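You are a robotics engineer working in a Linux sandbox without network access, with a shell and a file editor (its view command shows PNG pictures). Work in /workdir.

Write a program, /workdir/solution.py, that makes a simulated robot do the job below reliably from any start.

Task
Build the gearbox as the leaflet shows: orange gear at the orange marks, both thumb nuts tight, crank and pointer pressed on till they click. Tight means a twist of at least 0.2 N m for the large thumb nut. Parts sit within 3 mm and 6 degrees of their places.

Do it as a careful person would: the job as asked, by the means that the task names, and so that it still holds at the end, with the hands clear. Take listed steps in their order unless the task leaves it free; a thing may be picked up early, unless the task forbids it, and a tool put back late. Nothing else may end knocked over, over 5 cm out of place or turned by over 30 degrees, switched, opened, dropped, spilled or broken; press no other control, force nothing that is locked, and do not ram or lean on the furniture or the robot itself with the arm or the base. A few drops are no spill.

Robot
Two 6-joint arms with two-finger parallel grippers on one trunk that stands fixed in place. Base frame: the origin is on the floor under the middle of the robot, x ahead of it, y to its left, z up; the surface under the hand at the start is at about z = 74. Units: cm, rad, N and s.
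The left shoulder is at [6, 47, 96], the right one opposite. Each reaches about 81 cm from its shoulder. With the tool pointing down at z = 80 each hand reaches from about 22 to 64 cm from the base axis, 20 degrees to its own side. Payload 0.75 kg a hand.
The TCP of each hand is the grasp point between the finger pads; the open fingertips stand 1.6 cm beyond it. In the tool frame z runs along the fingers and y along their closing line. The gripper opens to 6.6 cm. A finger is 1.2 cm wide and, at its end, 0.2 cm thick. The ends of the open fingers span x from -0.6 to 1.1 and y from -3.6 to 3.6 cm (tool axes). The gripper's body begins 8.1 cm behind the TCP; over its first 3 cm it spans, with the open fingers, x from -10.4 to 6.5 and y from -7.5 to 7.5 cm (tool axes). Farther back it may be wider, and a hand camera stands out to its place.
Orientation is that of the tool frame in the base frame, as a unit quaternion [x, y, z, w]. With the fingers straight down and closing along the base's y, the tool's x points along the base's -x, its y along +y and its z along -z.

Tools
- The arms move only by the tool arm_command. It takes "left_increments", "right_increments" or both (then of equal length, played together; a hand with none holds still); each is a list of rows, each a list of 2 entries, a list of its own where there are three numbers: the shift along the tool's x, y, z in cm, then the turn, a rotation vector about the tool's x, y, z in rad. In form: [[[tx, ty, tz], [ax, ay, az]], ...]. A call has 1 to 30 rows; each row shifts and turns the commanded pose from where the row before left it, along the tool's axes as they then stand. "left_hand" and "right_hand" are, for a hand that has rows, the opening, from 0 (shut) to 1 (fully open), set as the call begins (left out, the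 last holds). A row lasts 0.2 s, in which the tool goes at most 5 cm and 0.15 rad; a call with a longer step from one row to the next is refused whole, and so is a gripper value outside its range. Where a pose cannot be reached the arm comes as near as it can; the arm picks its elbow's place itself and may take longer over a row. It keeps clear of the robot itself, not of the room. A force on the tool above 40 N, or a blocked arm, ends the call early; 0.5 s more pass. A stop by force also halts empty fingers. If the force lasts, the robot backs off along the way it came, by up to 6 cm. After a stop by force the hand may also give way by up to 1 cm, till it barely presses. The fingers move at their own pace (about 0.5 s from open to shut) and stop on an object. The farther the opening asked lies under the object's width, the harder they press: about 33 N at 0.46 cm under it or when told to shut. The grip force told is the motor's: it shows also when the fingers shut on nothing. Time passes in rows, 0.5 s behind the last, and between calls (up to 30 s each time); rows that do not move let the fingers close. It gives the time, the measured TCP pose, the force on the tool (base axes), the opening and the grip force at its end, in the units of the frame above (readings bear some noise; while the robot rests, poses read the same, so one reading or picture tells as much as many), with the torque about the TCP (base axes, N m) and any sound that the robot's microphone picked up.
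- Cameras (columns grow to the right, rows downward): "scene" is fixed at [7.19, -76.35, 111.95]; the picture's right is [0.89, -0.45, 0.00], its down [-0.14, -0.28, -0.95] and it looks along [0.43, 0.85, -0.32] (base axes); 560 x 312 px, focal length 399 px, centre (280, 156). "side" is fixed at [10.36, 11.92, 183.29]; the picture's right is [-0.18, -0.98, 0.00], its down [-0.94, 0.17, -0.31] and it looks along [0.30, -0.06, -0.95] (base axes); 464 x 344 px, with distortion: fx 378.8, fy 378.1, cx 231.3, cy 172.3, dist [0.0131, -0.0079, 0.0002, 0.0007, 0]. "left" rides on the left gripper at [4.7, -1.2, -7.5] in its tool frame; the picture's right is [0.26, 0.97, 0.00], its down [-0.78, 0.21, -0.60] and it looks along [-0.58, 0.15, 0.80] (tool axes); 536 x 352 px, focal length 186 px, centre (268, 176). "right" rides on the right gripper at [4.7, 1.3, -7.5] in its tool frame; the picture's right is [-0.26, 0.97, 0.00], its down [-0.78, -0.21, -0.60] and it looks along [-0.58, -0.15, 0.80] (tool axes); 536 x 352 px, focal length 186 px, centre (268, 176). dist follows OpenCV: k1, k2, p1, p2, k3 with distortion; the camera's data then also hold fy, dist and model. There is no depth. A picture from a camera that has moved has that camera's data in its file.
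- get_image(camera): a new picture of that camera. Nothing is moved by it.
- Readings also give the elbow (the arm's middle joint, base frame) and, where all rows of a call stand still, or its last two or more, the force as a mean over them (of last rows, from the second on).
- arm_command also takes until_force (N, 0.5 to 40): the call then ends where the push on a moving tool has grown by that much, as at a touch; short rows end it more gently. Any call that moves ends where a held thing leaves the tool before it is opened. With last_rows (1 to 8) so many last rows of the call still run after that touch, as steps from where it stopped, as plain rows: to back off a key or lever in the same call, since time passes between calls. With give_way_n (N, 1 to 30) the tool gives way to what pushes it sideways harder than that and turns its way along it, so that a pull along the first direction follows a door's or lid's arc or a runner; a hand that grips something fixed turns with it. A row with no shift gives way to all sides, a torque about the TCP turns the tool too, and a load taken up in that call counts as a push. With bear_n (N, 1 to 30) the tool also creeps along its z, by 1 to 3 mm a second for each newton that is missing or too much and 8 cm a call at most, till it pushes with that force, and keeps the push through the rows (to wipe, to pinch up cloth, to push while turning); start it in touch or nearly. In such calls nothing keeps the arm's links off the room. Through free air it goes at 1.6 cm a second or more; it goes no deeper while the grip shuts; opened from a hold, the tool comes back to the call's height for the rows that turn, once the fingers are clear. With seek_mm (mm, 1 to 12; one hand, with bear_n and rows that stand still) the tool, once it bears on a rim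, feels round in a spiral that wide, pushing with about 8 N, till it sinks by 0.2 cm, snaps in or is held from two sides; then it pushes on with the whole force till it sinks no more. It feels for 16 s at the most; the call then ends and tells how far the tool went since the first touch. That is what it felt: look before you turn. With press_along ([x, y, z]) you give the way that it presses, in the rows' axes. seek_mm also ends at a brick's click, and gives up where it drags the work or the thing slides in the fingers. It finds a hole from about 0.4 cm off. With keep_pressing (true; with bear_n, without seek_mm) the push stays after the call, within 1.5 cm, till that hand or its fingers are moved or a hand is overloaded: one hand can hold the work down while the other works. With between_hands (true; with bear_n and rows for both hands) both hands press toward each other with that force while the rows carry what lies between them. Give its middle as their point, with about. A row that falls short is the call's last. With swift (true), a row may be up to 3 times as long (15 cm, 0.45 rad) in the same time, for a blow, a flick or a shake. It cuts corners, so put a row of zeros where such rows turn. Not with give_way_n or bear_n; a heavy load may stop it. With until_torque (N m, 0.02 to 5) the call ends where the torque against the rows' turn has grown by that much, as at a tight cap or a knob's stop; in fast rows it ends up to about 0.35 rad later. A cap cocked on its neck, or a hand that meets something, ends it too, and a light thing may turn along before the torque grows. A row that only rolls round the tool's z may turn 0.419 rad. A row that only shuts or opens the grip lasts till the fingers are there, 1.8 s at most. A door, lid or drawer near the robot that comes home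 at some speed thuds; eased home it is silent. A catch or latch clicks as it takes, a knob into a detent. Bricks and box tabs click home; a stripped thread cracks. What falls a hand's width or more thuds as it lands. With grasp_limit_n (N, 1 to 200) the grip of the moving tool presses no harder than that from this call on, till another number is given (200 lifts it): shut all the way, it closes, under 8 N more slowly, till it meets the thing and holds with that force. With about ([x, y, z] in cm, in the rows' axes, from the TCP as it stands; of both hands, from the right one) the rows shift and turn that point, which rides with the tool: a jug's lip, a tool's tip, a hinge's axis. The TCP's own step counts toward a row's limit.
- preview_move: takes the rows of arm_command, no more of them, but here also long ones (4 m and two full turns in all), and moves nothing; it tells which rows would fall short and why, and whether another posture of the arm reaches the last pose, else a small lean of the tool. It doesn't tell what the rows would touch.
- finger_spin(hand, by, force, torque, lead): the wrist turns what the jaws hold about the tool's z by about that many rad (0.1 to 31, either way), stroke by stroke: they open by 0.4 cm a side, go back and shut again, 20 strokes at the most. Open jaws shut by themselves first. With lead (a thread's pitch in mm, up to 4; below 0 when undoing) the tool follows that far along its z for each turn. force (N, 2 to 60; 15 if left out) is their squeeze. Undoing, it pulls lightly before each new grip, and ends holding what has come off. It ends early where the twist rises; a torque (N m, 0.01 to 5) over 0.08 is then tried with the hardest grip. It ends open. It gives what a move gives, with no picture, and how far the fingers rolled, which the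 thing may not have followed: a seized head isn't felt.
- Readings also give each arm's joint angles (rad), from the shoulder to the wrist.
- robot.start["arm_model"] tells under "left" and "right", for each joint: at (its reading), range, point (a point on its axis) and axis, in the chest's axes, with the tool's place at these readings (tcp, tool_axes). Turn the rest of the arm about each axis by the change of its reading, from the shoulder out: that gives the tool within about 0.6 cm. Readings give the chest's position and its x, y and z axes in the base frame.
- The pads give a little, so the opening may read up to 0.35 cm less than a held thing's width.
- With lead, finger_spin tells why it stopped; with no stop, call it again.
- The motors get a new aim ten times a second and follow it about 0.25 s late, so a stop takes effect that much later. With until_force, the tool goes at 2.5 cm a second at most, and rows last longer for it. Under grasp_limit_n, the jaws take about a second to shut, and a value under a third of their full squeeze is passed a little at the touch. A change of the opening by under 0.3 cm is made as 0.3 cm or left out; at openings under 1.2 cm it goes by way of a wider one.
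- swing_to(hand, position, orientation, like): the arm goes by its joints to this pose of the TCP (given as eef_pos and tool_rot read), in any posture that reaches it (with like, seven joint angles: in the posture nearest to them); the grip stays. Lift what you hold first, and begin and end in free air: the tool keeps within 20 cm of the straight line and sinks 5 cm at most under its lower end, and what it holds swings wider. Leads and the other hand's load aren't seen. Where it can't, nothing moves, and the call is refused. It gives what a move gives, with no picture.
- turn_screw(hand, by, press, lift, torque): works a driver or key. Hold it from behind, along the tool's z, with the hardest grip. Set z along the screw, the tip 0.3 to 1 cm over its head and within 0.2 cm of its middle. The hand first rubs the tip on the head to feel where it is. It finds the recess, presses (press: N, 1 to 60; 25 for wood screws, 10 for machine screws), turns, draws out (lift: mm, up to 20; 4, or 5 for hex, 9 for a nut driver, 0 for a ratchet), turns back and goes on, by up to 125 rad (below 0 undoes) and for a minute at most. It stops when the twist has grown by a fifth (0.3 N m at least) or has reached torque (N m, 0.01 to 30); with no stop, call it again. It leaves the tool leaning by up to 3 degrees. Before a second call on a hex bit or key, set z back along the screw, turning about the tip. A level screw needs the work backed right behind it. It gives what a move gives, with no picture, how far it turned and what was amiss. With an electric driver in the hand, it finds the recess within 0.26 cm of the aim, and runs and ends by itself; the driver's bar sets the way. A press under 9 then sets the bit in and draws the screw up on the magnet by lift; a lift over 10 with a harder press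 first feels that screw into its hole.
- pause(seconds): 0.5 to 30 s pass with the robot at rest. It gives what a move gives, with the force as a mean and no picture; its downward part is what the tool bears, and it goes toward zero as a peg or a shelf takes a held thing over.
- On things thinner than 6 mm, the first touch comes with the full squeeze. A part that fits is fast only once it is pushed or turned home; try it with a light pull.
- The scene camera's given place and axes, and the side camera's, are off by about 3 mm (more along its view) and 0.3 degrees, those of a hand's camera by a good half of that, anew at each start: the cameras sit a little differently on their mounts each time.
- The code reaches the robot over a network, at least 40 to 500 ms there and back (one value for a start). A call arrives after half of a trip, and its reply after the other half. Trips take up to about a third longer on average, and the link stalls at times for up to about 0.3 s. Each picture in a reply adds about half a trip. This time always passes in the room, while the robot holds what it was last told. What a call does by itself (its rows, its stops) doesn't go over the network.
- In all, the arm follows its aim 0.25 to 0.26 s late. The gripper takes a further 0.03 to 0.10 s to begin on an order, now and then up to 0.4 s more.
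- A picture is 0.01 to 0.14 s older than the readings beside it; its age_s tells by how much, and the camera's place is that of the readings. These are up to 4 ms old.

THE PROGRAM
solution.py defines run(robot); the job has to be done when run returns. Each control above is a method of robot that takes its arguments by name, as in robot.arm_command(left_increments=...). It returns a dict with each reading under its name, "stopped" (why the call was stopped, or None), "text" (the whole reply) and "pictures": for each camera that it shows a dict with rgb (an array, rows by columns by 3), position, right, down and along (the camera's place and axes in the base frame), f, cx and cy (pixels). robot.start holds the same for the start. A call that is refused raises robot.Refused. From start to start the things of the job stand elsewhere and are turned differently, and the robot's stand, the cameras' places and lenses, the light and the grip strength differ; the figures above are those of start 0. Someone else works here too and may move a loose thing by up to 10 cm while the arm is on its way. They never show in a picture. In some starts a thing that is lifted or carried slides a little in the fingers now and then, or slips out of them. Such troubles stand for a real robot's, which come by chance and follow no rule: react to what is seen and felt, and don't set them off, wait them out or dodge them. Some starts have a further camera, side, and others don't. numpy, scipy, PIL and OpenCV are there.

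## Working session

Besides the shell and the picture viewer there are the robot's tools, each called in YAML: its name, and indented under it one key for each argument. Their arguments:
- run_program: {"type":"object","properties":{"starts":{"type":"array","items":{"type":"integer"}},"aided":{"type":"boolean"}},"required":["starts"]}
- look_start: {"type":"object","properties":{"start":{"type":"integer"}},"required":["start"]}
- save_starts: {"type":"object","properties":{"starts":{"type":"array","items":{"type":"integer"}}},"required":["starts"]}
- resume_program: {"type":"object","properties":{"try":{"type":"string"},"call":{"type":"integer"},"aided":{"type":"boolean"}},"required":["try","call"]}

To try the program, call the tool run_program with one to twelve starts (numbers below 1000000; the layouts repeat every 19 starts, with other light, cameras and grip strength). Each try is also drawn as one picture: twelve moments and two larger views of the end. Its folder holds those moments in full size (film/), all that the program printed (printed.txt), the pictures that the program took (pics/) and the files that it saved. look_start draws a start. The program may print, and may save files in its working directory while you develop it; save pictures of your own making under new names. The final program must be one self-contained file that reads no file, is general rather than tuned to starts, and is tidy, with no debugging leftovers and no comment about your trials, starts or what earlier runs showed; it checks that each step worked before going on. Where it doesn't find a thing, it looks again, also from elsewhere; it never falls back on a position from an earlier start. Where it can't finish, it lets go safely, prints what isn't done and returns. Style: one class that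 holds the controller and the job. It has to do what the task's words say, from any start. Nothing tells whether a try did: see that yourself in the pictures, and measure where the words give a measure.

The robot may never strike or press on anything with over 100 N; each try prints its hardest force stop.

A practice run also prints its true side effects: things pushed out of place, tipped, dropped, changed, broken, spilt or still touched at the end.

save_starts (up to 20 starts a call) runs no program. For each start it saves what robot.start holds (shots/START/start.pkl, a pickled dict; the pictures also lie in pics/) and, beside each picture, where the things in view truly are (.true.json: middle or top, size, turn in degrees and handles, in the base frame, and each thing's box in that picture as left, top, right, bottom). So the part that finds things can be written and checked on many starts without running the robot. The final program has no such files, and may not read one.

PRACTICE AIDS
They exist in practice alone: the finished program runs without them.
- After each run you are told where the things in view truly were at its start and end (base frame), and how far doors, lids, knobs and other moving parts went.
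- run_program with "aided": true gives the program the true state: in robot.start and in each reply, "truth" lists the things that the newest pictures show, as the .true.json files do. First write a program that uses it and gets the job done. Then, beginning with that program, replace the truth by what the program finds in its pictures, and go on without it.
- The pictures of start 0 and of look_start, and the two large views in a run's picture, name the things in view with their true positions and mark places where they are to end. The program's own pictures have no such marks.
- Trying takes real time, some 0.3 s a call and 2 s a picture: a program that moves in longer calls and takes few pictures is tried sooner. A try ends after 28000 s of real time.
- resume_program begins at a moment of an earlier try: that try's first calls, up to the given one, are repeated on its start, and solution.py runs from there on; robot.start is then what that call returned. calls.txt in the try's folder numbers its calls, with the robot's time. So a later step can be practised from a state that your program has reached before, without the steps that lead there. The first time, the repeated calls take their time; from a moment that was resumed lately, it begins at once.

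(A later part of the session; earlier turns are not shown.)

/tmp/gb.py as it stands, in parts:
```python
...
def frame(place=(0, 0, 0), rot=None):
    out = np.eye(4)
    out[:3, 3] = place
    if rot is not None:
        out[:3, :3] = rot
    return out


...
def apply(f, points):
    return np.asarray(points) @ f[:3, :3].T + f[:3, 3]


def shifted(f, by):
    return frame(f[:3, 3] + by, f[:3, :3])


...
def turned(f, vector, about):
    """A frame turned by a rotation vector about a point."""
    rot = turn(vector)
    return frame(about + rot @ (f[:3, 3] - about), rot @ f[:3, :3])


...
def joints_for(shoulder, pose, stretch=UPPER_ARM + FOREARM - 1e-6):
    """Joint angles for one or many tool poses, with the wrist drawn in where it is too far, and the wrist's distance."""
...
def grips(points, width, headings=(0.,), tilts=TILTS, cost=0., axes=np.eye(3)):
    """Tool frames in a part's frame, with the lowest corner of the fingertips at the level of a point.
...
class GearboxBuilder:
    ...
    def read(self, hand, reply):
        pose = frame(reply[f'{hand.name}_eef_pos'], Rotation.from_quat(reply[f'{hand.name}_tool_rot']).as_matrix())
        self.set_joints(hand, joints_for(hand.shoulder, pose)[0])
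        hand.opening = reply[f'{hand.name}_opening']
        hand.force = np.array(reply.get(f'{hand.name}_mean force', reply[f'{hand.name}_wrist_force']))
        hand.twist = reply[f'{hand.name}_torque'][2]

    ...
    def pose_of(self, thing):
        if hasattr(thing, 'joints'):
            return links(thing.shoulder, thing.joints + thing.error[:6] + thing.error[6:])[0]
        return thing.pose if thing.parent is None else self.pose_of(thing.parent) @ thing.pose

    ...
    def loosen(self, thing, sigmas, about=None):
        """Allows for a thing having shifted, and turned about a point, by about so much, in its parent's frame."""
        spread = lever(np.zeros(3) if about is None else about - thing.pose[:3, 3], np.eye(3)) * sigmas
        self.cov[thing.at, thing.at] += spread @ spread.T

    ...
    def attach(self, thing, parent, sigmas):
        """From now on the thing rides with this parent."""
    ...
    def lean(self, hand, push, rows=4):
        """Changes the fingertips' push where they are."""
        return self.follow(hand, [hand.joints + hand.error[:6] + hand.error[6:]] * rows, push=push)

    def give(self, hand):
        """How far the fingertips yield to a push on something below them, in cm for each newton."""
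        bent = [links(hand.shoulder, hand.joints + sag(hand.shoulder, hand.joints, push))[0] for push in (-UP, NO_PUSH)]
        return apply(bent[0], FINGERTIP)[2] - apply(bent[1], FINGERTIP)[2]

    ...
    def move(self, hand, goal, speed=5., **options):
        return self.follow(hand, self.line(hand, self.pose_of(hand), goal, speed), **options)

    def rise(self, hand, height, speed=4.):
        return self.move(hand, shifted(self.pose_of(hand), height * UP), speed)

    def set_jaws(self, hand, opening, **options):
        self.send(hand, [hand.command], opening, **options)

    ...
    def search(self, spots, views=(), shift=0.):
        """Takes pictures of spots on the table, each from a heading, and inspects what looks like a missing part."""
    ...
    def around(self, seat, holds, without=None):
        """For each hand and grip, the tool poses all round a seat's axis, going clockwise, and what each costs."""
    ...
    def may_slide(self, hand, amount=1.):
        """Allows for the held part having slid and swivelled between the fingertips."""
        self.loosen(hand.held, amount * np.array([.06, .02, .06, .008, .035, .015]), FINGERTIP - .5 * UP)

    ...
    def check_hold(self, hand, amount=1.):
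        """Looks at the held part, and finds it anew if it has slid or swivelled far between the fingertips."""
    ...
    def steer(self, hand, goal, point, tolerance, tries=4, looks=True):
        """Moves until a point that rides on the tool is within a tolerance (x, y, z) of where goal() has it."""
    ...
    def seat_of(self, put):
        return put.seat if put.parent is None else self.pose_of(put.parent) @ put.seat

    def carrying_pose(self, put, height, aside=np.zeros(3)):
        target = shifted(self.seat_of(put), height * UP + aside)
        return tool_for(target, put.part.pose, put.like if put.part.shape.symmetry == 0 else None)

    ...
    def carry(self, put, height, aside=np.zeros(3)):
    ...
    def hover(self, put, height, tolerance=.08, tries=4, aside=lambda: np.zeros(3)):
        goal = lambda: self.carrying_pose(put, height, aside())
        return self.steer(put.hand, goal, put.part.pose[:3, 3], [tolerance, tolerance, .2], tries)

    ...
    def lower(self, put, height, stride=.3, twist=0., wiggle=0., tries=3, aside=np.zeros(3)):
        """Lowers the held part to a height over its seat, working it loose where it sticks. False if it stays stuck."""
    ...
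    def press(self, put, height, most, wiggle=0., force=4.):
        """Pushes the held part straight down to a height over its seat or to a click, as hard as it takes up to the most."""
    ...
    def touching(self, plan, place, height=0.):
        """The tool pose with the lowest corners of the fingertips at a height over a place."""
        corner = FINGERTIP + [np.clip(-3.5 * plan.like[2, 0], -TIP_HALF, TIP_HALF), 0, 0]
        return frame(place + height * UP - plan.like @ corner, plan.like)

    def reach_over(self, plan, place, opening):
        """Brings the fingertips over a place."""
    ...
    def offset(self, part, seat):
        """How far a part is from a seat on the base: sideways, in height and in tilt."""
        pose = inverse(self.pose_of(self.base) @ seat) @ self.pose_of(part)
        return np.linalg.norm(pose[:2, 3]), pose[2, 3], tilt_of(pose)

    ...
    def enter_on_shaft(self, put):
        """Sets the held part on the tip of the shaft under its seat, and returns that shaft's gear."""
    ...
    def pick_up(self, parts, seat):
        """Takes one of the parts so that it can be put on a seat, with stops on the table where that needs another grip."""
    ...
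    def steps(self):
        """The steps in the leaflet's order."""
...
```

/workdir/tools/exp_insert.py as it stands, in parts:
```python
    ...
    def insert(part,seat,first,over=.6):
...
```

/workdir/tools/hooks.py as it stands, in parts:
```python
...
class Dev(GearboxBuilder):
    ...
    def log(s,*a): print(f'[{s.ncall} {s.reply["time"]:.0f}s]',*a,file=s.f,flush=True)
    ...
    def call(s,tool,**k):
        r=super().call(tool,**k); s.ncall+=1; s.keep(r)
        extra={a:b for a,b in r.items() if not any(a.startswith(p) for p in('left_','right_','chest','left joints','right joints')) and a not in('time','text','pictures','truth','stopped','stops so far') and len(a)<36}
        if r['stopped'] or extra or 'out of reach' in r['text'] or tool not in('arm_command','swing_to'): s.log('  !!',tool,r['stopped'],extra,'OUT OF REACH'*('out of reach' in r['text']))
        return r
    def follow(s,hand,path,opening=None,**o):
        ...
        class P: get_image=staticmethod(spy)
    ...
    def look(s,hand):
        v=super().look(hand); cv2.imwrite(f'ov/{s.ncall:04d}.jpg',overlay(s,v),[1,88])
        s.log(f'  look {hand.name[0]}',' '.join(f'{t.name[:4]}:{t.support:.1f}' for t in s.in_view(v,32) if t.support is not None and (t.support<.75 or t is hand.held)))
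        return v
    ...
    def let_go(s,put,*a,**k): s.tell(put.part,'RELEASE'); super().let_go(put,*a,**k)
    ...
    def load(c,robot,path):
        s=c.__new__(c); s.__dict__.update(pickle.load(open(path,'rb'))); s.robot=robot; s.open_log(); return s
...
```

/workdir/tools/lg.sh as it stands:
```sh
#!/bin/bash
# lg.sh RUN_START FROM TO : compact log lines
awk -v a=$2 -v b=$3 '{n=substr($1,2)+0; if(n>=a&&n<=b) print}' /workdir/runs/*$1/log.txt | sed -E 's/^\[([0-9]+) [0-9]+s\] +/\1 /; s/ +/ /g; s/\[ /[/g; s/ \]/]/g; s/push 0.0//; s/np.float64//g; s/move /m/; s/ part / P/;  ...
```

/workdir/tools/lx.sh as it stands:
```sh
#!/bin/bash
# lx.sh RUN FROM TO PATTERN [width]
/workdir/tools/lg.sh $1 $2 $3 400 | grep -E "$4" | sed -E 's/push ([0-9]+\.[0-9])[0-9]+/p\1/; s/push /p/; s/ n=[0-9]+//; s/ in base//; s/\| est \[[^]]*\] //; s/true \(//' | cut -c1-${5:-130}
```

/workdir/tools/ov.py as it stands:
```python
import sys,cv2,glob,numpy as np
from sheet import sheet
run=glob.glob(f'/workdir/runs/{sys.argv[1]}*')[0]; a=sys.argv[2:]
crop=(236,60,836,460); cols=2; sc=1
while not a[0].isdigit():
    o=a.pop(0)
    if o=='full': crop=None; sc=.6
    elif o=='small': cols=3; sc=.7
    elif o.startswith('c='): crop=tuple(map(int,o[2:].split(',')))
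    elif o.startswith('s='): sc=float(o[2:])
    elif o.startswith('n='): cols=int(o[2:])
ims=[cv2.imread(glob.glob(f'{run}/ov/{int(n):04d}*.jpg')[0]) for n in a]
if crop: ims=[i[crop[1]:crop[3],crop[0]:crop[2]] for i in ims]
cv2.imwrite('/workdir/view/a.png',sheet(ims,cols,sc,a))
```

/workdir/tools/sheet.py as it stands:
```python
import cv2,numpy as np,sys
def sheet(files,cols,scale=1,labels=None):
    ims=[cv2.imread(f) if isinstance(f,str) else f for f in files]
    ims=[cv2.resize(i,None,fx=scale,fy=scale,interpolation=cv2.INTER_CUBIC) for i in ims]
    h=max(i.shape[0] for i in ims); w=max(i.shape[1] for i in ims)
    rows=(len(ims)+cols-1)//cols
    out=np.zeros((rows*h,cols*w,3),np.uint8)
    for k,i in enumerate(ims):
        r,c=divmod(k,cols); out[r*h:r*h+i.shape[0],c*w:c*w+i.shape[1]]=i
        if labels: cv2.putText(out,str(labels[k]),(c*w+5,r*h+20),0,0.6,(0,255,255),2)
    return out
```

```bash
cd /workdir; cat > solution.py <<'EOF'
import sys; sys.path.insert(0,'/workdir/tools')
from hooks import *
def rock(b,put,amp,heading,force,sink=.1,cycles=2):
    h=put.hand; start=b.pose_of(h); mid=apply(b.pose_of(put.part),[0,0,.4]); ax=np.array([np.cos(heading),np.sin(heading),0]); P=[]
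    n=8*cycles
    for r in range(1,n+2):
        ph=min(r,n)*np.pi/4
        P.append(shifted(turned(start,amp*np.sin(ph)*ax,mid),-UP*sink*min(r,n)/n))
    h.push=-force*UP; b.follow(h,joints_for(h.shoulder,np.array(P),STRETCH+.6)[0],push=h.push)
def run(robot):
    b=Dev.load(robot,'/workdir/runs/029_start81/s11.pkl')
    for h in b.hands: h.synced=False
    st=b.steps()[11]; b.clicked=False
    put=b.pick_up(st.parts,st.seat); h=put.hand
    gear=b.enter_on_shaft(put)
    def tell(tag): b.may_slide(h) if h.held else 0; b.loosen(gear,[.01,.01,.01,.015,.015,.05],np.array([gear.seat[0,3],0,DECK])); b.look(h); b.tell(put.part,tag); b.tell(gear,tag)
    tell('X entered')
    for amp in (.05,.1):
        for hd in (0,np.pi/2,np.pi/4,-np.pi/4):
            rock(b,put,amp,hd,3.,.2); tell(f'X rock {amp} {hd:.1f}')
    b.let_go(put,[.05,.05,.08,.04,.04,0]); b.rise(h,1.2); tell('X released')
EOF
```

```text
(no output)
```

resume_program:
  try: "029_start81"
  call: 505
  aided: true

```text
start 81: the program ran to its end; ended at 1002 s after 42 calls; force stops 0; side effects: none; picture: runs/031_start81/film.png
truly, at the start (base frame, cm): gearbox base middle [46.2, 1.4, 79.0], turned -91.0 degrees; orange gear shaft middle [56.0, 33.6, 79.0], turned 0.0 degrees; blue gear shaft middle [35.6, 18.0, 77.8], turned 173.0 degrees; yellow gear shaft middle [36.1, 9.5, 77.8], turned 166.0 degrees; green gear shaft middle [36.1, 37.8, 78.6], turned -24.0 degrees; red-sealed bearing middle [50.6, -18.6, 75.3], turned -93.0 degrees; red-sealed bearing middle [50.3, -23.5, 75.3], turned -93.0 degrees; red-sealed bearing middle [50.0, -28.5, 75.3], turned -93.0 degrees; red-sealed bearing middle [49.7, -33.5, 75.3], turned -93.0 degrees; red-sealed bearing middle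 [44.4, -18.2, 75.3], turned -93.0 degrees; red-sealed bearing middle [44.1, -23.2, 75.3], turned -93.0 degrees; red-sealed bearing middle [43.8, -28.2, 75.3], turned -93.0 degrees; red-sealed bearing middle [43.5, -33.2, 75.3], turned -93.0 degrees; bearing bridge middle [56.3, -28.9, 75.8], turned -93.0 degrees; pillar sleeve middle [64.0, 31.5, 76.5], turned -28.0 degrees; pillar sleeve middle [34.8, -6.4, 76.5], turned 58.0 degrees
truly, at the end (base frame, cm): gearbox base middle [45.9, 1.2, 79.0], turned -90.0 degrees; orange gear shaft middle [45.9, 7.2, 79.7], turned -14.0 degrees; blue gear shaft middle [45.9, 3.2, 78.9], turned 170.0 degrees; yellow gear shaft middle [45.8, -0.8, 78.9], turned 150.0 degrees; green gear shaft middle [45.7, -4.8, 79.7], turned 13.0 degrees; red-sealed bearing middle [50.0, -28.6, 75.3], turned -94.0 degrees; red-sealed bearing middle [49.7, -33.6, 75.3], turned -94.0 degrees; red-sealed bearing middle [45.9, 7.2, 76.0], turned -130.0 degrees; red-sealed bearing middle [45.9, 7.1, 84.0], turned -131.0 degrees; red-sealed bearing middle [43.5, -33.2, 75.3], turned -94.0 degrees; bearing bridge middle [45.9, 1.2, 81.6], turned -90.0 degrees; pillar sleeve middle [45.8, -9.0, 78.6], turned -59.0 degrees; pillar sleeve middle [45.9, 11.5, 78.6], turned 66.0 degrees; large thumb nut middle [49.4, -38.6, 75.0], turned -94.0 degrees; large thumb nut middle [33.0, -17.9, 74.6], turned -92.0 degrees; hand crank middle [45.7, 18.9, 75.3], turned -147.0 degrees
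```

```bash
cd /workdir; tools/lx.sh 031_start81 520 2000 "push|X "
```

```text
527 X entered bearing [-5.94 0.02 10.16] axis [-0.002 -0.001] | [46.0, 7.2, 84.4], 0, [84.0, 84.8])
527 X entered orange gear [-6.01 -0.03 1.04] axis [0.02 -0] | [45.9, 7.2, 79.7], 1, [75.0, 84.3])
528 mr e[0.3 -1 0.4] F [4 5 1] p3.0 P[-5.82 0.06 10] [-0.01 -0]
529 X rock 0.05 0.0 bearing [-5.84 0.08 10.05] axis [-0.008 -0.004] | [46.1, 7.1, 84.3], 1, [83.9, 84.8])
529 X rock 0.05 0.0 orange gear [-6.02 -0.04 1.04] axis [0.028 0.013] | [46.0, 7.2, 79.7], 1, [75.0, 84.4])
530 mr e[0.5 -1.5 0.9] F [-3 -4 4] p3.0 P[-5.67 0.15 9.95] [-0.02 -0.01]
531 X rock 0.05 1.6 bearing [-5.67 0.15 9.96] axis [-0.001 -0.016] | [46.1, 6.9, 84.2], 1, [83.8, 84.7])
531 X rock 0.05 1.6 orange gear [-6.03 -0.05 1.04] axis [0.034 0.026] | [46.0, 7.1, 79.7], 2, [75.0, 84.4])
532 mr e[-0.3 0 2] F [3 5 3] p3.0 P[-5.66 0.13 9.97] [-0 -0.02]
533 X rock 0.05 0.8 bearing [-5.65 0.12 9.96] axis [0 -0.018] | [46.1, 6.9, 84.2], 1, [83.8, 84.7])
533 X rock 0.05 0.8 orange gear [-6.02 -0.06 1.04] axis [0.033 0.029] | [46.0, 7.1, 79.7], 2, [74.9, 84.4])
534 mr e[-0.5 -0.2 1.5] F [4 4 3] p3.0 P[-5.61 0.1 9.92] [-0.01 -0.02]
535 X rock 0.05 -0.8 bearing [-5.61 0.11 9.91] axis [0.005 -0.03] | [46.1, 6.9, 84.2], 1, [83.8, 84.7])
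535 X rock 0.05 -0.8 orange gear [-6.01 -0.06 1.04] axis [0.025 0.035] | [46.0, 7.0, 79.7], 3, [74.9, 84.4])
536 mr e[0.1 -1.5 1.1] F [3 4 3] p3.0 P[-5.44 0.12 9.83] [-0 -0.03]
537 X rock 0.1 0.0 bearing [-5.5 0.11 9.88] axis [0.02 -0.039] | [46.1, 6.7, 84.2], 2, [83.7, 84.6])
537 X rock 0.1 0.0 orange gear [-6 -0.07 1.04] axis [0.017 0.037] | [46.0, 7.0, 79.7], 3, [74.9, 84.4])
538 mr e[-0.4 -1.2 0.7] F [-2 -4 2] p3.0 P[-5.35 0.07 9.76] [0.01 -0.04]
539 X rock 0.1 1.6 bearing [-5.37 0.1 9.8] axis [0.071 -0.071] | [46.1, 6.6, 84.1], 7, [83.5, 84.6])
539 X rock 0.1 1.6 orange gear [-5.99 -0.07 1.03] axis [0.012 0.039] | [46.0, 6.9, 79.7], 4, [74.9, 84.5])
540 mr e[-0.7 0.2 1.6] F [3 4 3] p3.0 P[-5.36 0.05 9.78] [0.06 -0.08]
541 X rock 0.1 0.8 bearing [-5.36 0.03 9.8] axis [0.072 -0.079] | [46.0, 6.6, 84.0], 6, [83.5, 84.6])
541 X rock 0.1 0.8 orange gear [-5.98 -0.07 1.03] axis [0.007 0.043] | [45.9, 6.9, 79.7], 4, [74.9, 84.5])
542 mr e[-1.6 0.4 1.7] F [4 4 2] p3.0 P[-5.39 -0.12 9.77] [0.07 -0.08]
543 X rock 0.1 -0.8 bearing [-5.4 -0.1 9.8] axis [0.076 -0.082] | [45.8, 6.6, 84.0], 7, [83.5, 84.6])
543 X rock 0.1 -0.8 orange gear [-5.97 -0.07 1.03] axis [-0.001 0.045] | [45.9, 7.0, 79.7], 4, [74.9, 84.4])
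547 X released bearing [-5.53 -0.23 10.09] axis [-0.009 -0.064] | [45.9, 7.1, 84.0], 4, [83.5, 84.5])
547 X released orange gear [-5.95 -0.07 1.03] axis [-0.012 0.039] | [45.9, 7.2, 79.7], 1, [75.0, 84.3])
```

```bash
cd /workdir/tools; ls ../runs/031_start81/ov | tr '\n' ' '; python ov.py 031_start81 c=400,100,700,400 s=1.3 n=3 518 527 531 539 543 547
```

```text
0509.jpg 0511.jpg 0515.jpg 0518.jpg 0520.jpg 0522.jpg 0526.jpg 0527.jpg 0529.jpg 0531.jpg 0533.jpg 0535.jpg 0537.jpg 0539.jpg 0541.jpg 0543.jpg 0547.jpg 
```

View /workdir/view/a.png

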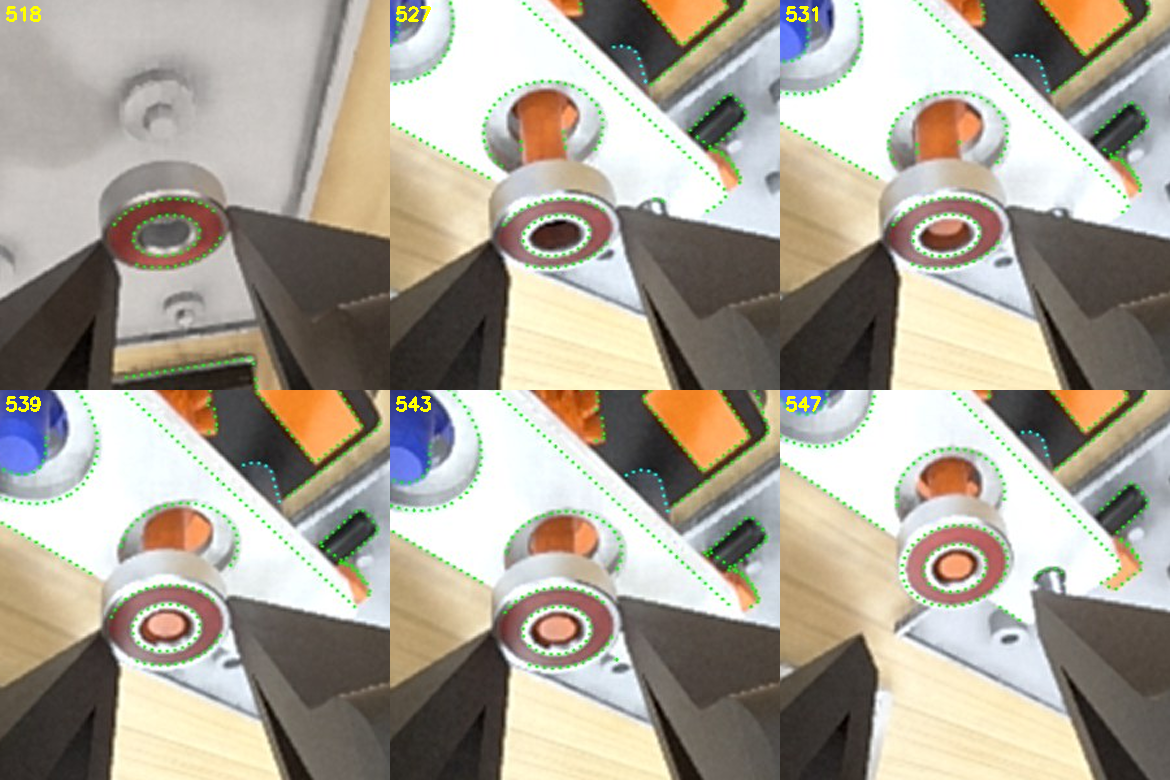

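```bash
cd /workdir; tools/lg.sh 029_start82 0 2000 400 | awk '/=== STEP 4/,/=== STEP 6/' | grep -E "P\[-?[0-9.]+ -?[0-9.]+ [012]\.|STEP|work|RELEASE|DONE" | sed -E 's/ n=[0-9]+//; s/ in base//; s/\| est \[[^]]*\] //' | cut -c1-110; ls runs | tr '\n' ' ' | cut -c1-1500
```

```text
503 === STEP 4 orange gear
514 ml e[-0.5 -1.4 -0.3] F [-0 0 -2]  P[-38.36 8.26 2.96] [0 -0.02]
520 ml e[-0.4 1.1 -0.3] F [-5 2 0]  P[-6.12 -0.02 2.78] [0 -0]
522 ml e[-0.3 0.1 -0] F [-3 3 -0]  P[-6 -0.01 2.82] [-0 -0]
524 ml e[0.9 0.1 2.1] F [-0 0 1]  P[-5.97 0.18 2.73] [-0.01 -0.01]
525 ml e[0.9 -0.6 2.3] F [0 2 1]  P[-5.92 0.19 2.44] [-0 -0.01]
525 work 0.0 0.09
526 ml e[0.2 0.1 -1.2] F [5 -3 1] push 2.0 P[-6 0.07 2.28] [-0 -0.01]
527 ml e[0.5 0.2 0.6] F [-5 3 1]  P[-6 0.07 2.08] [-0 -0]
529 ml e[0.4 -0.2 1.6] F [-2 2 1]  P[-5.97 0.09 1.97] [-0 -0.01]
530 ml e[0.5 -0.3 2.1] F [0 0 2]  P[-5.94 0.14 1.71] [-0 -0.01]
531 ml e[0.6 -0.3 1.9] F [-4 2 0]  P[-5.97 0.12 1.4] [-0 -0.01]
532 ml e[0.9 -0.6 1.7] F [0 -1 6]  P[-5.9 0.2 1.2] [-0 -0.01]
532 work 0.2 0.0
533 ml e[0.8 -0.5 0.4] F [-0 0 3] push 2.0 P[-5.91 0.13 1.2] [-0.01 -0.01]
534 ml e[1.1 -0.7 1.7] F [2 -1 1]  P[-5.92 0.19 1.21] [-0 -0.01]
535 RELEASE orange gear [-5.96 0.07 1.25] axis [0.002 0.003] | true ([52.0, 22.0, 79.8], 2, [75.1, 84.5])
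538 DONE 4 in 35 calls sup 0.85 orange gear [-5.95 0.06 1.3] axis [-0.054 -0.002] | true ([52.0, 22.3, 79.7], 
538 === STEP 5 blue gear
549 ml e[-0.3 -0.4 0.5] F [2 -0 -3]  P[-23.01 9.2 2.98] [0 -0.02]
555 ml e[-1.2 0.8 -0.3] F [-4 3 -1]  P[-2.09 -0.15 2.79] [0 0]
557 ml e[-0.5 0.5 -0.8] F [-4 2 0]  P[-2.03 -0.03 2.74] [-0 -0]
559 ml e[-0.7 0.3 -0.5] F [-4 2 -0]  P[-2.02 -0.05 2.77] [-0 -0]
561 ml e[-0.3 0.3 -0.2] F [-4 2 -0]  P[-2.03 -0.04 2.45] [0 0]
562 ml e[-0.6 -0.3 -1.6] F [2 -1 1]  P[-1.98 -0.05 2.01] [0 -0]
565 ml e[-0.4 -0.3 1.3] F [-4 3 2]  P[-1.97 -0.03 1.83] [-0 -0]
566 ml e[-0.9 0.7 -1.4] F [-2 1 3]  P[-2.06 -0.1 1.27] [-0 0]
567 ml e[-0.6 0.6 1.5] F [-7 5 4]  P[-2.05 -0.07 1.26] [-0 0]
568 ml e[-0.4 0.3 2.1] F [-7 5 4]  P[-2.02 -0.05 1.26] [-0 0]
568 work 0.2 0.0
569 ml e[-0.2 -0.8 0.1] F [-3 3 2] push 2.0 P[-1.91 -0.03 1.23] [-0 0]
570 ml e[-0.3 -0.7 2] F [4 -4 -0]  P[-1.92 0.01 1.24] [-0 -0]
571 RELEASE blue gear [-1.97 -0.02 1.26] axis [0.005 -0.001] | true ([51.9, 18.0, 79.0], 2, [75.0, 82.9])
574 DONE 5 in 36 calls sup 0.72 blue gear [-1.98 -0 1.27] axis [-0.011 -0.023] | true ([51.8, 18.1, 78.9], 1, 
574 === STEP 6 yellow gear
002_start0 003_start0 004_start9 005_start9 006_start0 006_start12 006_start3 006_start9 007_start5 007_start9 008_start5 008_start9 009_start19 009_start20 009_start21 009_start22 009_start23 009_start24 009_start25 009_start26 009_start27 009_start28 010_start14 010_start5 011_start14 011_start5 012_start14 013_start13 013_start9 014_start29 014_start30 014_start31 014_start32 014_start33 014_start34 014_start35 014_start36 014_start37 014_start38 015_start43 015_start47 015_start51 015_start52 016_start47 017_start47 018_start47 019_start47 020_start47 021_start47 022_start47 023_start47 024_start47 025_start47 026_start43 026_start47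 027_start57 027_start58 027_start59 027_start60 027_start61 027_start62 027_start63 027_start64 027_start65 027_start66 028_start67 028_start68 028_start69 028_start70 028_start71 028_start72 028_start73 028_start74 028_start75 029_start76 029_start77 029_start78 029_start79 029_start80 029_start81 029_start82 029_start83 029_start84 029_start85 030_start81 031_start81 
```

```bash
cd /workdir; cat > tools/ub.py <<'EOF'
import re,sys,glob
for run in sys.argv[2:]:
    L=open(glob.glob(f'/workdir/runs/{run}/log.txt')[0]).read().split('\n'); step=-1; out=[]
    steps=set(map(int,sys.argv[1].split(',')))
    for l in L:
        m=re.search(r'=== STEP (\d+)',l)
        if m:
            if out: print(run,step,' '.join(out)[:900])
            step=int(m[1]); out=[]
        if step not in steps: continue
        m=re.search(r'n=(\d+) .*push ([\d.]+) (part|tip) \[\s*(\S+)\s+(\S+)\s+([^\s\]]+)',l)
        if m and float(m[2])>2 and int(m[1])<9: out.append(f'{float(m[2]):.0f}:{float(m[6]):.2f}'+'t'*(m[3]=='tip'))
        m=re.search(r'(RELEASE|BEFORE SEAT|DONE).*in base \[\s*\S+\s+\S+\s+([^\s\]]+).*true \(\[[^,]+, [^,]+, ([\d.]+)\], (\d+)',l)
        if m and float(m[2])>5: out.append(f'<{m[1][0]} {float(m[2]):.2f} true {float(m[3])-74.4:.1f} {m[4]}°>')
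        if 'TAKE' in l: out.append('grip'+re.search(r'grip (\S+)',l)[1])
        if 'REFIT' in l: out.append('REFIT')
    if out: print(run,step,' '.join(out)[:900])
EOF
python tools/ub.py 11,12,13,14 029_start76 029_start79; python tools/ub.py 11 029_start78 029_start80 029_start84 029_start85 | cut -c1-520
```

```text
029_start76 11 grip0.0 grip15.0 4:9.95 5:9.95 8:9.85 9:9.76 11:9.74 14:9.27 13:8.81 12:8.73 13:8.25 10:8.12 12:8.05 13:7.74 13:7.73 <R 7.73 true 7.7 2°> <B 7.76 true 7.7 2°> 12:8.63t 22:8.60t 12:8.58t 22:8.59t <D 7.65 true 7.6 0°>
029_start76 12 grip22.0 4:8.39 4:8.38 8:8.34 9:8.25 10:8.16 11:8.12 12:8.07 13:7.99 16:7.78 17:7.73 20:7.75 22:7.72 22:7.71 <R 7.98 true 8.0 6°> <B 8.01 true 7.9 5°> 12:8.92t 22:8.64t 12:8.61t 22:8.59t <D 7.71 true 7.7 3°>
029_start76 13 grip15.0 4:8.50 5:8.44 6:8.30 7:8.28 11:8.22 12:8.12 15:8.08 16:7.95 17:7.91 18:7.75 19:7.74 22:7.74 <R 7.80 true 7.8 1°> <B 7.88 true 7.8 2°> 12:8.72t 22:8.36t 12:8.74t 22:8.69t <D 7.72 true 7.7 3°>
029_start76 14 grip15.0 4:10.06 5:9.92 6:9.87 7:9.86 11:9.82 14:9.77 18:9.29 17:9.11 18:9.04 19:8.99 22:8.29 REFIT 19:8.61 19:8.61 22:8.30 22:8.27 22:8.27 <R 8.32 true 8.4 3°> <B 8.39 true 8.4 3°> 12:9.32t 22:9.29t 12:9.08t 22:9.03t 12:9.12t 22:8.99t 12:8.90t 22:8.87t 12:8.93t 22:8.92t 12:8.69t 22:8.67t 12:8.76t 22:8.73t 12:8.52t 22:8.49t <D 7.60 true 7.6 0°>
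029_start79 11 grip0.0 grip15.0 4:10.10 5:9.97 6:9.84 7:9.79 8:9.65 9:9.60 11:9.59 14:9.34 14:8.96 14:8.86 15:8.46 12:8.39 13:8.26 14:7.92 14:7.68 <R 7.77 true 7.7 0°> <B 7.81 true 7.7 1°> 12:8.58t 22:8.55t 12:8.55t 22:8.51t <D 7.74 true 7.6 2°>
029_start79 12 grip0.0 grip8.0 4:8.30 4:8.31 8:8.20 9:8.12 10:8.09 14:8.05 15:7.82 16:7.77 16:7.74 20:7.72 <R 7.74 true 7.7 0°> <B 7.73 true 7.7 0°> 12:8.55t 22:8.49t 12:8.56t 22:8.50t <D 7.64 true 7.6 0°>
029_start79 13 grip29.0 4:8.26 4:8.23 8:8.18 9:8.09 10:8.01 13:7.72 <R 7.72 true 7.7 3°> <B 7.68 true 7.7 3°> <D 7.68 true 7.7 3°>
029_start79 14 grip15.0 4:10.03 8:9.84 8:9.84 12:9.67 12:9.64 16:9.34 16:9.32 19:8.57 17:7.98 14:7.79 17:7.79 21:7.56 <R 7.77 true 8.0 3°> <B 8.01 true 8.0 3°> 12:8.98t 22:8.62t 12:8.94t 22:8.78t <D 7.58 true 7.6 0°>
029_start78 11 grip0.0 grip15.0 4:9.98 5:9.97 8:9.95 12:9.87 13:9.87 16:9.19 14:9.12 15:9.05 17:9.03 20:7.66 REFIT 17:7.37 REFIT <R 7.37 true 9.6 8°> <B 7.45 true 9.6 6°> 12:10.45t 22:10.09t 12:9.64t 22:9.55t 12:9.57t 22:9.47t 12:9.47t 22:9.41t 12:9.45t 22:9.37t 12:9.33t 22:9.29t 12:9.34t 22:9.23t 12:9.19t 22:9.16t grip15.0 4:9.78 4:9.78 7:9.76 11:9.74 14:9.69 16:9.13 14:8.97 15:8.88 16:7.65 REFIT 13:7.39 REFIT <R 7.27 true 9.6 5°> grip42.0 grip0.0 grip15.0 4:9.69 5:9.64 6:9.60 9:9.45 10:9.39 11:9.37 15:9.18 15:9.1
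029_start80 11 grip0.0 grip15.0 4:10.11 5:10.08 9:9.86 9:9.81 13:9.69 14:9.56 15:9.17 15:9.00 15:8.61 15:8.54 15:8.39 REFIT 12:8.87 13:8.76 11:8.12 14:8.09 18:8.10 21:8.08 22:8.08 22:8.08 REFIT <R 7.83 true 9.5 4°> <B 7.97 true 9.5 4°> 12:10.36t 22:10.37t 12:10.41t 22:10.21t 12:10.22t 22:10.21t 12:10.17t 22:9.95t 12:10.03t 22:9.98t 12:9.83t 22:9.79t 12:9.82t 22:9.75t 12:9.65t 22:9.61t grip15.0 4:9.65 4:9.65 7:9.61 11:9.50 12:9.43 13:9.28 14:8.92 14:8.58 14:8.55 17:7.75 REFIT 14:7.48 REFIT <R 7.23 true 9.5 6°> grip4
029_start84 11 grip29.0 REFIT REFIT REFIT REFIT REFIT REFIT REFIT <B 10.00 true 10.0 18°> 12:10.96t 22:10.64t 12:10.51t 22:10.11t 12:10.69t 22:10.41t 12:10.41t 22:8.20t 12:10.04t 22:7.70t 12:7.63t 22:1.99t 12:7.20t 22:0.19t 12:6.32t 22:0.22t grip15.0 grip29.0 <R 7.65 true 7.8 9°> grip15.0 grip15.0 4:9.97 5:10.01 8:9.98 12:9.95 15:9.87 16:9.55 16:9.52 20:9.34 21:9.31 22:9.30 22:9.29 REFIT 19:9.58 22:9.58 22:8.01 15:7.99 17:7.92 20:7.88 22:7.86 22:7.86 REFIT <R 7.44 true 8.9 3°> <B 7.48 true 8.9 3°> 12:9.64t 22:8.33t
029_start85 11 grip15.0 4:9.98 5:9.98 8:9.94 12:9.84 13:9.75 14:9.74 17:8.81 14:8.75 15:8.46 REFIT 12:8.85 13:8.79 14:8.25 13:8.24 16:8.23 20:8.21 22:8.20 22:8.24 REFIT <R 8.39 true 9.4 2°> <B 8.56 true 9.3 4°> 12:10.31t 22:10.19t 12:10.23t 22:10.12t 12:9.83t 22:9.88t 12:10.15t 22:10.20t 12:10.04t 22:9.99t 12:9.90t 22:9.64t 12:9.76t 22:9.62t 12:9.73t 22:9.32t grip15.0 grip15.0 4:9.77 4:9.77 8:9.74 11:9.72 15:9.63 16:9.51 17:9.07 16:8.85 17:8.83 20:8.10 REFIT 17:8.11 21:8.01 22:7.54 <R 7.59 true 7.9 5°> <B 8.06 true
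```

```bash
cd /workdir; cat > solution.py <<'EOF'
import sys; sys.path.insert(0,'/workdir/tools')
from hooks import *
def run(robot):
    b=Dev.load(robot,'/workdir/runs/029_start81/s11.pkl')
    for h in b.hands: h.synced=False
    st=b.steps()[11]; b.clicked=False
    put=b.pick_up(st.parts,st.seat); h=put.hand
    gear=b.enter_on_shaft(put)
    def tell(tag):
        b.may_slide(h) if h.held else b.loosen(put.part,[.05,.05,.3,.04,.04,0])
        b.loosen(gear,[.01,.01,.01,.015,.015,.05],np.array([gear.seat[0,3],0,DECK])); b.look(h); b.tell(put.part,tag); b.tell(gear,tag)
    tell('X entered')
    w=h.opening
    for k in range(5):
        b.let_go(put,[.05,.05,.08,.04,.04,0]); b.call('pause',seconds=1); tell('X released')
        G=b.carrying_pose(put,0) if 0 else None
        b.set_jaws(h,0); h.held=put.part; b.attach(put.part,h,[.04,.12,.04,.015,.02,.02]); tell('X regripped')
        b.move(h,shifted(b.pose_of(h),-.2*UP),1.,push=-2*UP); tell('X pushed')
    b.let_go(put,[.05,.05,.08,.04,.04,0]); b.rise(h,1.2); tell('X released')
EOF
```

```text
(no output)
```

resume_program:
  try: "029_start81"
  call: 505
  aided: true

```text
start 81: the program ran to its end; ended at 1011 s after 71 calls; force stops 0; side effects: none; picture: runs/032_start81/film.png
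truly, at the start (base frame, cm): gearbox base middle [46.2, 1.4, 79.0], turned -91.0 degrees; orange gear shaft middle [56.0, 33.6, 79.0], turned 0.0 degrees; blue gear shaft middle [35.6, 18.0, 77.8], turned 173.0 degrees; yellow gear shaft middle [36.1, 9.5, 77.8], turned 166.0 degrees; green gear shaft middle [36.1, 37.8, 78.6], turned -24.0 degrees; red-sealed bearing middle [50.6, -18.6, 75.3], turned -93.0 degrees; red-sealed bearing middle [50.3, -23.5, 75.3], turned -93.0 degrees; red-sealed bearing middle [50.0, -28.5, 75.3], turned -93.0 degrees; red-sealed bearing middle [49.7, -33.5, 75.3], turned -93.0 degrees; red-sealed bearing middle [44.4, -18.2, 75.3], turned -93.0 degrees; red-sealed bearing middle [44.1, -23.2, 75.3], turned -93.0 degrees; red-sealed bearing middle [43.8, -28.2, 75.3], turned -93.0 degrees; red-sealed bearing middle [43.5, -33.2, 75.3], turned -93.0 degrees; bearing bridge middle [56.3, -28.9, 75.8], turned -93.0 degrees; pillar sleeve middle [64.0, 31.5, 76.5], turned -28.0 degrees; pillar sleeve middle [34.8, -6.4, 76.5], turned 58.0 degrees
truly, at the end (base frame, cm): gearbox base middle [45.9, 1.2, 79.0], turned -90.0 degrees; orange gear shaft middle [45.9, 7.1, 79.7], turned -14.0 degrees; blue gear shaft middle [45.9, 3.2, 78.9], turned 171.0 degrees; yellow gear shaft middle [45.8, -0.8, 78.9], turned 150.0 degrees; green gear shaft middle [45.7, -4.8, 79.7], turned 13.0 degrees; red-sealed bearing middle [50.0, -28.6, 75.3], turned -94.0 degrees; red-sealed bearing middle [49.7, -33.6, 75.3], turned -94.0 degrees; red-sealed bearing middle [45.9, 7.2, 76.0], turned -130.0 degrees; red-sealed bearing middle [45.9, 7.1, 84.4], turned -130.0 degrees; red-sealed bearing middle [43.5, -33.2, 75.3], turned -94.0 degrees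; bearing bridge middle [45.9, 1.3, 81.6], turned -90.0 degrees; pillar sleeve middle [45.8, -9.0, 78.6], turned -59.0 degrees; pillar sleeve middle [45.9, 11.5, 78.6], turned 66.0 degrees; large thumb nut middle [49.4, -38.5, 75.0], turned -94.0 degrees; large thumb nut middle [33.0, -17.9, 74.6], turned -92.0 degrees; hand crank middle [45.7, 18.9, 75.3], turned -147.0 degrees
```

```bash
cd /workdir; tools/lx.sh 032_start81 520 2000 "push|X .*bearing"
```

```text
530 mr e[-0 -2.2 -4.2] F [-5 -4 -1] p2.0 P[-5.57 -0.08 10.25] [-0.02 0.01]
533 X entered bearing [-5.86 0.02 10.17] axis [-0.005 -0.004] | [46.0, 7.1, 84.4], 0, [84.0, 84.8])
536 X released bearing [-5.9 -0.01 10.11] axis [-0.005 -0.023] | [45.9, 7.1, 84.4], 1, [84.0, 84.8])
538 X regripped bearing [-5.96 -0.12 10.14] axis [-0.003 -0.032] | [45.8, 7.2, 84.4], 2, [84.0, 84.9])
539 mr e[0.4 -1.5 1.3] F [-3 -4 5] p2.0 P[-5.78 -0.07 10.08] [-0.01 -0.03]
540 X pushed bearing [-5.76 -0.06 10.09] axis [0.001 -0.038] | [45.9, 7.0, 84.4], 2, [83.9, 84.9])
540 X pushed orange gear [-6 -0.04 1.04] axis [0.004 0.007] | [45.9, 7.1, 79.7], 2, [75.0, 84.4])
544 X released bearing [-5.8 -0.06 10.13] axis [-0.018 -0.03] | [45.9, 7.1, 84.4], 2, [83.9, 84.9])
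546 X regripped bearing [-5.83 -0.05 10.12] axis [-0.013 -0.044] | [45.9, 7.1, 84.4], 2, [83.9, 84.9])
547 mr e[-1.8 -3.5 -8] F [-3 -2 0] p2.0 P[-5.37 -0.26 9.15] [-0.04 -0.03]
548 X pushed bearing [-5.38 -0.23 9.19] axis [-0.04 -0.032] | [45.9, 7.0, 84.4], 2, [83.9, 84.9])
548 X pushed orange gear [-6 -0.05 1.04] axis [0.009 0.011] | [45.9, 7.1, 79.7], 1, [75.0, 84.4])
552 X released bearing [-5.73 -0.07 10.17] axis [-0.033 -0.053] | [45.9, 7.1, 84.4], 2, [83.9, 84.9])
554 X regripped bearing [-5.8 -0.04 10.11] axis [-0.019 -0.055] | [45.9, 7.1, 84.4], 2, [83.9, 84.9])
555 mr e[-1.1 -2.4 -5.5] F [-2 -3 2] p2.0 P[-5.49 -0.16 9.38] [-0.04 -0.05]
556 X pushed bearing [-5.49 -0.15 9.39] axis [-0.036 -0.049] | [46.0, 7.0, 84.4], 1, [84.0, 84.8])
556 X pushed orange gear [-5.97 -0.04 1.04] axis [-0.003 0.006] | [45.9, 7.1, 79.7], 1, [75.0, 84.4])
560 X released bearing [-5.82 -0.02 10.1] axis [-0.012 -0.045] | [45.9, 7.1, 84.4], 2, [83.9, 84.8])
562 X regripped bearing [-5.86 0 10.07] axis [-0.005 -0.05] | [45.9, 7.1, 84.4], 2, [83.9, 84.8])
563 mr e[-1.6 -2.6 -5.7] F [-2 -3 1] p2.0 P[-5.53 -0.17 9.32] [-0.02 -0.04]
564 X pushed bearing [-5.52 -0.16 9.33] axis [-0.022 -0.043] | [46.0, 7.0, 84.4], 1, [84.0, 84.8])
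564 X pushed orange gear [-5.97 -0.05 1.04] axis [0.003 0.011] | [45.9, 7.1, 79.7], 1, [75.0, 84.4])
568 X released bearing [-5.84 0 10.08] axis [-0.004 -0.052] | [45.9, 7.1, 84.4], 2, [83.9, 84.8])
570 X regripped bearing [-5.85 0.01 10.07] axis [0.001 -0.054] | [45.9, 7.1, 84.4], 2, [83.9, 84.8])
571 mr e[-0.4 -1.6 -3.4] F [-1 -3 4] p2.0 P[-5.65 -0.03 9.54] [-0.01 -0.05]
572 X pushed bearing [-5.66 -0.03 9.53] axis [-0.01 -0.052] | [45.9, 7.1, 84.4], 2, [83.9, 84.8])
572 X pushed orange gear [-5.97 -0.05 1.04] axis [0.01 0.003] | [45.9, 7.1, 79.7], 1, [75.0, 84.3])
576 X released bearing [-5.82 -0.03 10.11] axis [-0.001 -0.03] | [45.9, 7.1, 84.4], 1, [84.0, 84.8])
```

```bash
cd /workdir; cat > solution.py <<'EOF'
import sys; sys.path.insert(0,'/workdir/tools')
from hooks import *
def run(robot):
    b=Dev.load(robot,'/workdir/runs/029_start81/s11.pkl')
    for h in b.hands: h.synced=False
    st=b.steps()[11]; b.clicked=False
    put=b.pick_up(st.parts,st.seat); h=put.hand; part=put.part
    gear=b.enter_on_shaft(put)
    def tell(tag,dz=.3):
        b.may_slide(h) if h.held else b.loosen(part,[.05,.05,dz,.04,.04,0])
        b.loosen(gear,[.01,.01,.01,.015,.015,.05],np.array([gear.seat[0,3],0,DECK])); b.look(h); b.tell(part,tag); b.tell(gear,tag)
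    b.let_go(put,[.05,.05,.08,.04,.04,0]); b.rise(h,1.2); tell('X released')
    best=(np.inf,)
    for hand,_,poses,costs in b.around(b.pose_of(b.base)@frame([-6,0,10.]),grips([(0,0,.8)],.6,tilts=[0])):
        b.log('X costs',hand.name,costs.min(),costs.argmin())
        if costs.min()<best[0]: best=costs.min(),Record(hand=hand,like=poses[costs.argmin(),:3,:3])
    plan=best[1]; h=plan.hand
    top=lambda: apply(b.pose_of(part),[0,0,.8])
    b.reach_over(plan,top(),1.3); b.steer(h,lambda: b.touching(plan,top(),.35),FINGERTIP,[.1,.1,.3],3)
    aim=b.touching(plan,top()); b.move(h,aim,2.,push=-2*UP); b.log('X give',b.give(h))
    for f in range(4,34,3):
        before=b.pose_of(h)[2,3]
        b.move(h,shifted(aim,UP*(before-aim[2,3]-.05)),2.,push=-f*UP)
        part.pose=shifted(part.pose,UP*(b.pose_of(h)[2,3]-before)); tell(f'X f{f}',.1)
        if b.offset(part,st.seat)[1]<.1: break
    b.lean(h,NO_PUSH); b.rise(h,1.); b.set_jaws(h,3.6); tell('X tamped')
EOF
```

```text
(no output)
```

resume_program:
  try: "029_start81"
  call: 505
  aided: true

```text
start 81: the program crashed; ended at 993 s after 49 calls; force stops 0; side effects: gb bearing6 is still touched; picture: runs/033_start81/film.png
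truly, at the start (base frame, cm): gearbox base middle [46.2, 1.4, 79.0], turned -91.0 degrees; orange gear shaft middle [56.0, 33.6, 79.0], turned 0.0 degrees; blue gear shaft middle [35.6, 18.0, 77.8], turned 173.0 degrees; yellow gear shaft middle [36.1, 9.5, 77.8], turned 166.0 degrees; green gear shaft middle [36.1, 37.8, 78.6], turned -24.0 degrees; red-sealed bearing middle [50.6, -18.6, 75.3], turned -93.0 degrees; red-sealed bearing middle [50.3, -23.5, 75.3], turned -93.0 degrees; red-sealed bearing middle [50.0, -28.5, 75.3], turned -93.0 degrees; red-sealed bearing middle [49.7, -33.5, 75.3], turned -93.0 degrees; red-sealed bearing middle [44.4, -18.2, 75.3], turned -93.0 degrees; red-sealed bearing middle [44.1, -23.2, 75.3], turned -93.0 degrees; red-sealed bearing middle [43.8, -28.2, 75.3], turned -93.0 degrees; red-sealed bearing middle [43.5, -33.2, 75.3], turned -93.0 degrees; bearing bridge middle [56.3, -28.9, 75.8], turned -93.0 degrees; pillar sleeve middle [64.0, 31.5, 76.5], turned -28.0 degrees; pillar sleeve middle [34.8, -6.4, 76.5], turned 58.0 degrees
truly, at the end (base frame, cm): gearbox base middle [45.9, 1.2, 79.0], turned -90.0 degrees; orange gear shaft middle [45.9, 7.1, 80.1], turned -13.0 degrees; blue gear shaft middle [45.9, 3.2, 78.9], turned 170.0 degrees; yellow gear shaft middle [45.8, -0.8, 78.9], turned 150.0 degrees; green gear shaft middle [45.7, -4.8, 79.7], turned 13.0 degrees; red-sealed bearing middle [50.0, -28.6, 75.3], turned -94.0 degrees; red-sealed bearing middle [49.7, -33.6, 75.3], turned -94.0 degrees; red-sealed bearing middle [45.9, 7.2, 76.0], turned -130.0 degrees; red-sealed bearing middle [45.9, 7.0, 84.9], turned -128.0 degrees; red-sealed bearing middle [43.5, -33.2, 75.3], turned -94.0 degrees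; bearing bridge middle [45.9, 1.2, 81.6], turned -90.0 degrees; pillar sleeve middle [45.8, -9.0, 78.6], turned -59.0 degrees; pillar sleeve middle [45.9, 11.5, 78.6], turned 66.0 degrees; large thumb nut middle [49.4, -38.5, 75.0], turned -94.0 degrees; large thumb nut middle [33.0, -17.9, 74.6], turned -92.0 degrees; hand crank middle [45.7, 18.9, 75.3], turned -147.0 degrees
Traceback (most recent call last):
  File "solution.py", line 8, in run
    gear=b.enter_on_shaft(put)
  File "/tmp/gb.py", line 1813, in enter_on_shaft
    raise Setback(f'the {put.part.name} did not go over the shaft of the {gear.name}')
gb.Setback: the bearing did not go over the shaft of the orange gear
```

```bash
cd /workdir; tools/lx.sh 033_start81 530 2000 "push|X .*bearing|X [cg]|!!"
```

```text
543 mr e[-0.1 -0.5 -0.3] F [-0 -1 2] p2.0 P[-5.74 -0.07 10.17] [-0 0]
551 mr e[-1.2 -1.4 -2.5] F [-0 -2 0] p2.0 P[-5.61 -0.19 10.19] [-0.01 0.01]
```

```bash
cd /workdir; python - <<'EOF'
s=open('solution.py').read()
s=s.replace("    gear=b.enter_on_shaft(put)\n","""    gear=b.gears[0]; tip=lambda: apply(b.pose_of(gear),[0,0,9.3])-b.seat_of(put)[:3,3]
    b.carry(put,tip()[2]+1.8); b.hover(put,tip()[2]+.35,aside=lambda: tip()*[1,1,0]); b.lower(put,tip()[2]-.3,aside=tip()*[1,1,0],wiggle=.09,tries=1)
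    b.press(put,tip()[2]-.4,6.); b.check_hold(h); b.tell(part,'X on')
""")
open('solution.py','w').write(s)
EOF
```

```text
(no output)
```

resume_program:
  try: "029_start81"
  call: 505
  aided: true

```text
start 81: the program ran to its end; ended at 1014 s after 65 calls; force stops 0; side effects: none; picture: runs/034_start81/film.png
truly, at the start (base frame, cm): gearbox base middle [46.2, 1.4, 79.0], turned -91.0 degrees; orange gear shaft middle [56.0, 33.6, 79.0], turned 0.0 degrees; blue gear shaft middle [35.6, 18.0, 77.8], turned 173.0 degrees; yellow gear shaft middle [36.1, 9.5, 77.8], turned 166.0 degrees; green gear shaft middle [36.1, 37.8, 78.6], turned -24.0 degrees; red-sealed bearing middle [50.6, -18.6, 75.3], turned -93.0 degrees; red-sealed bearing middle [50.3, -23.5, 75.3], turned -93.0 degrees; red-sealed bearing middle [50.0, -28.5, 75.3], turned -93.0 degrees; red-sealed bearing middle [49.7, -33.5, 75.3], turned -93.0 degrees; red-sealed bearing middle [44.4, -18.2, 75.3], turned -93.0 degrees; red-sealed bearing middle [44.1, -23.2, 75.3], turned -93.0 degrees; red-sealed bearing middle [43.8, -28.2, 75.3], turned -93.0 degrees; red-sealed bearing middle [43.5, -33.2, 75.3], turned -93.0 degrees; bearing bridge middle [56.3, -28.9, 75.8], turned -93.0 degrees; pillar sleeve middle [64.0, 31.5, 76.5], turned -28.0 degrees; pillar sleeve middle [34.8, -6.4, 76.5], turned 58.0 degrees
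truly, at the end (base frame, cm): gearbox base middle [45.9, 1.2, 79.0], turned -90.0 degrees; orange gear shaft middle [45.9, 7.2, 79.7], turned -13.0 degrees; blue gear shaft middle [45.9, 3.2, 78.9], turned 170.0 degrees; yellow gear shaft middle [45.8, -0.8, 78.9], turned 150.0 degrees; green gear shaft middle [45.7, -4.8, 79.7], turned 13.0 degrees; red-sealed bearing middle [50.0, -28.6, 75.3], turned -94.0 degrees; red-sealed bearing middle [49.7, -33.6, 75.3], turned -94.0 degrees; red-sealed bearing middle [45.9, 7.2, 76.0], turned -130.0 degrees; red-sealed bearing middle [45.9, 7.1, 82.5], turned -130.0 degrees; red-sealed bearing middle [43.5, -33.2, 75.3], turned -94.0 degrees; bearing bridge middle [45.9, 1.2, 81.6], turned -90.0 degrees; pillar sleeve middle [45.8, -9.0, 78.6], turned -59.0 degrees; large thumb nut middle [49.4, -38.6, 75.0], turned -94.0 degrees; large thumb nut middle [33.0, -17.9, 74.6], turned -92.0 degrees; hand crank middle [45.7, 18.9, 75.3], turned -147.0 degrees; pointer cap middle [34.0, 27.5, 74.8], turned -44.0 degrees
```

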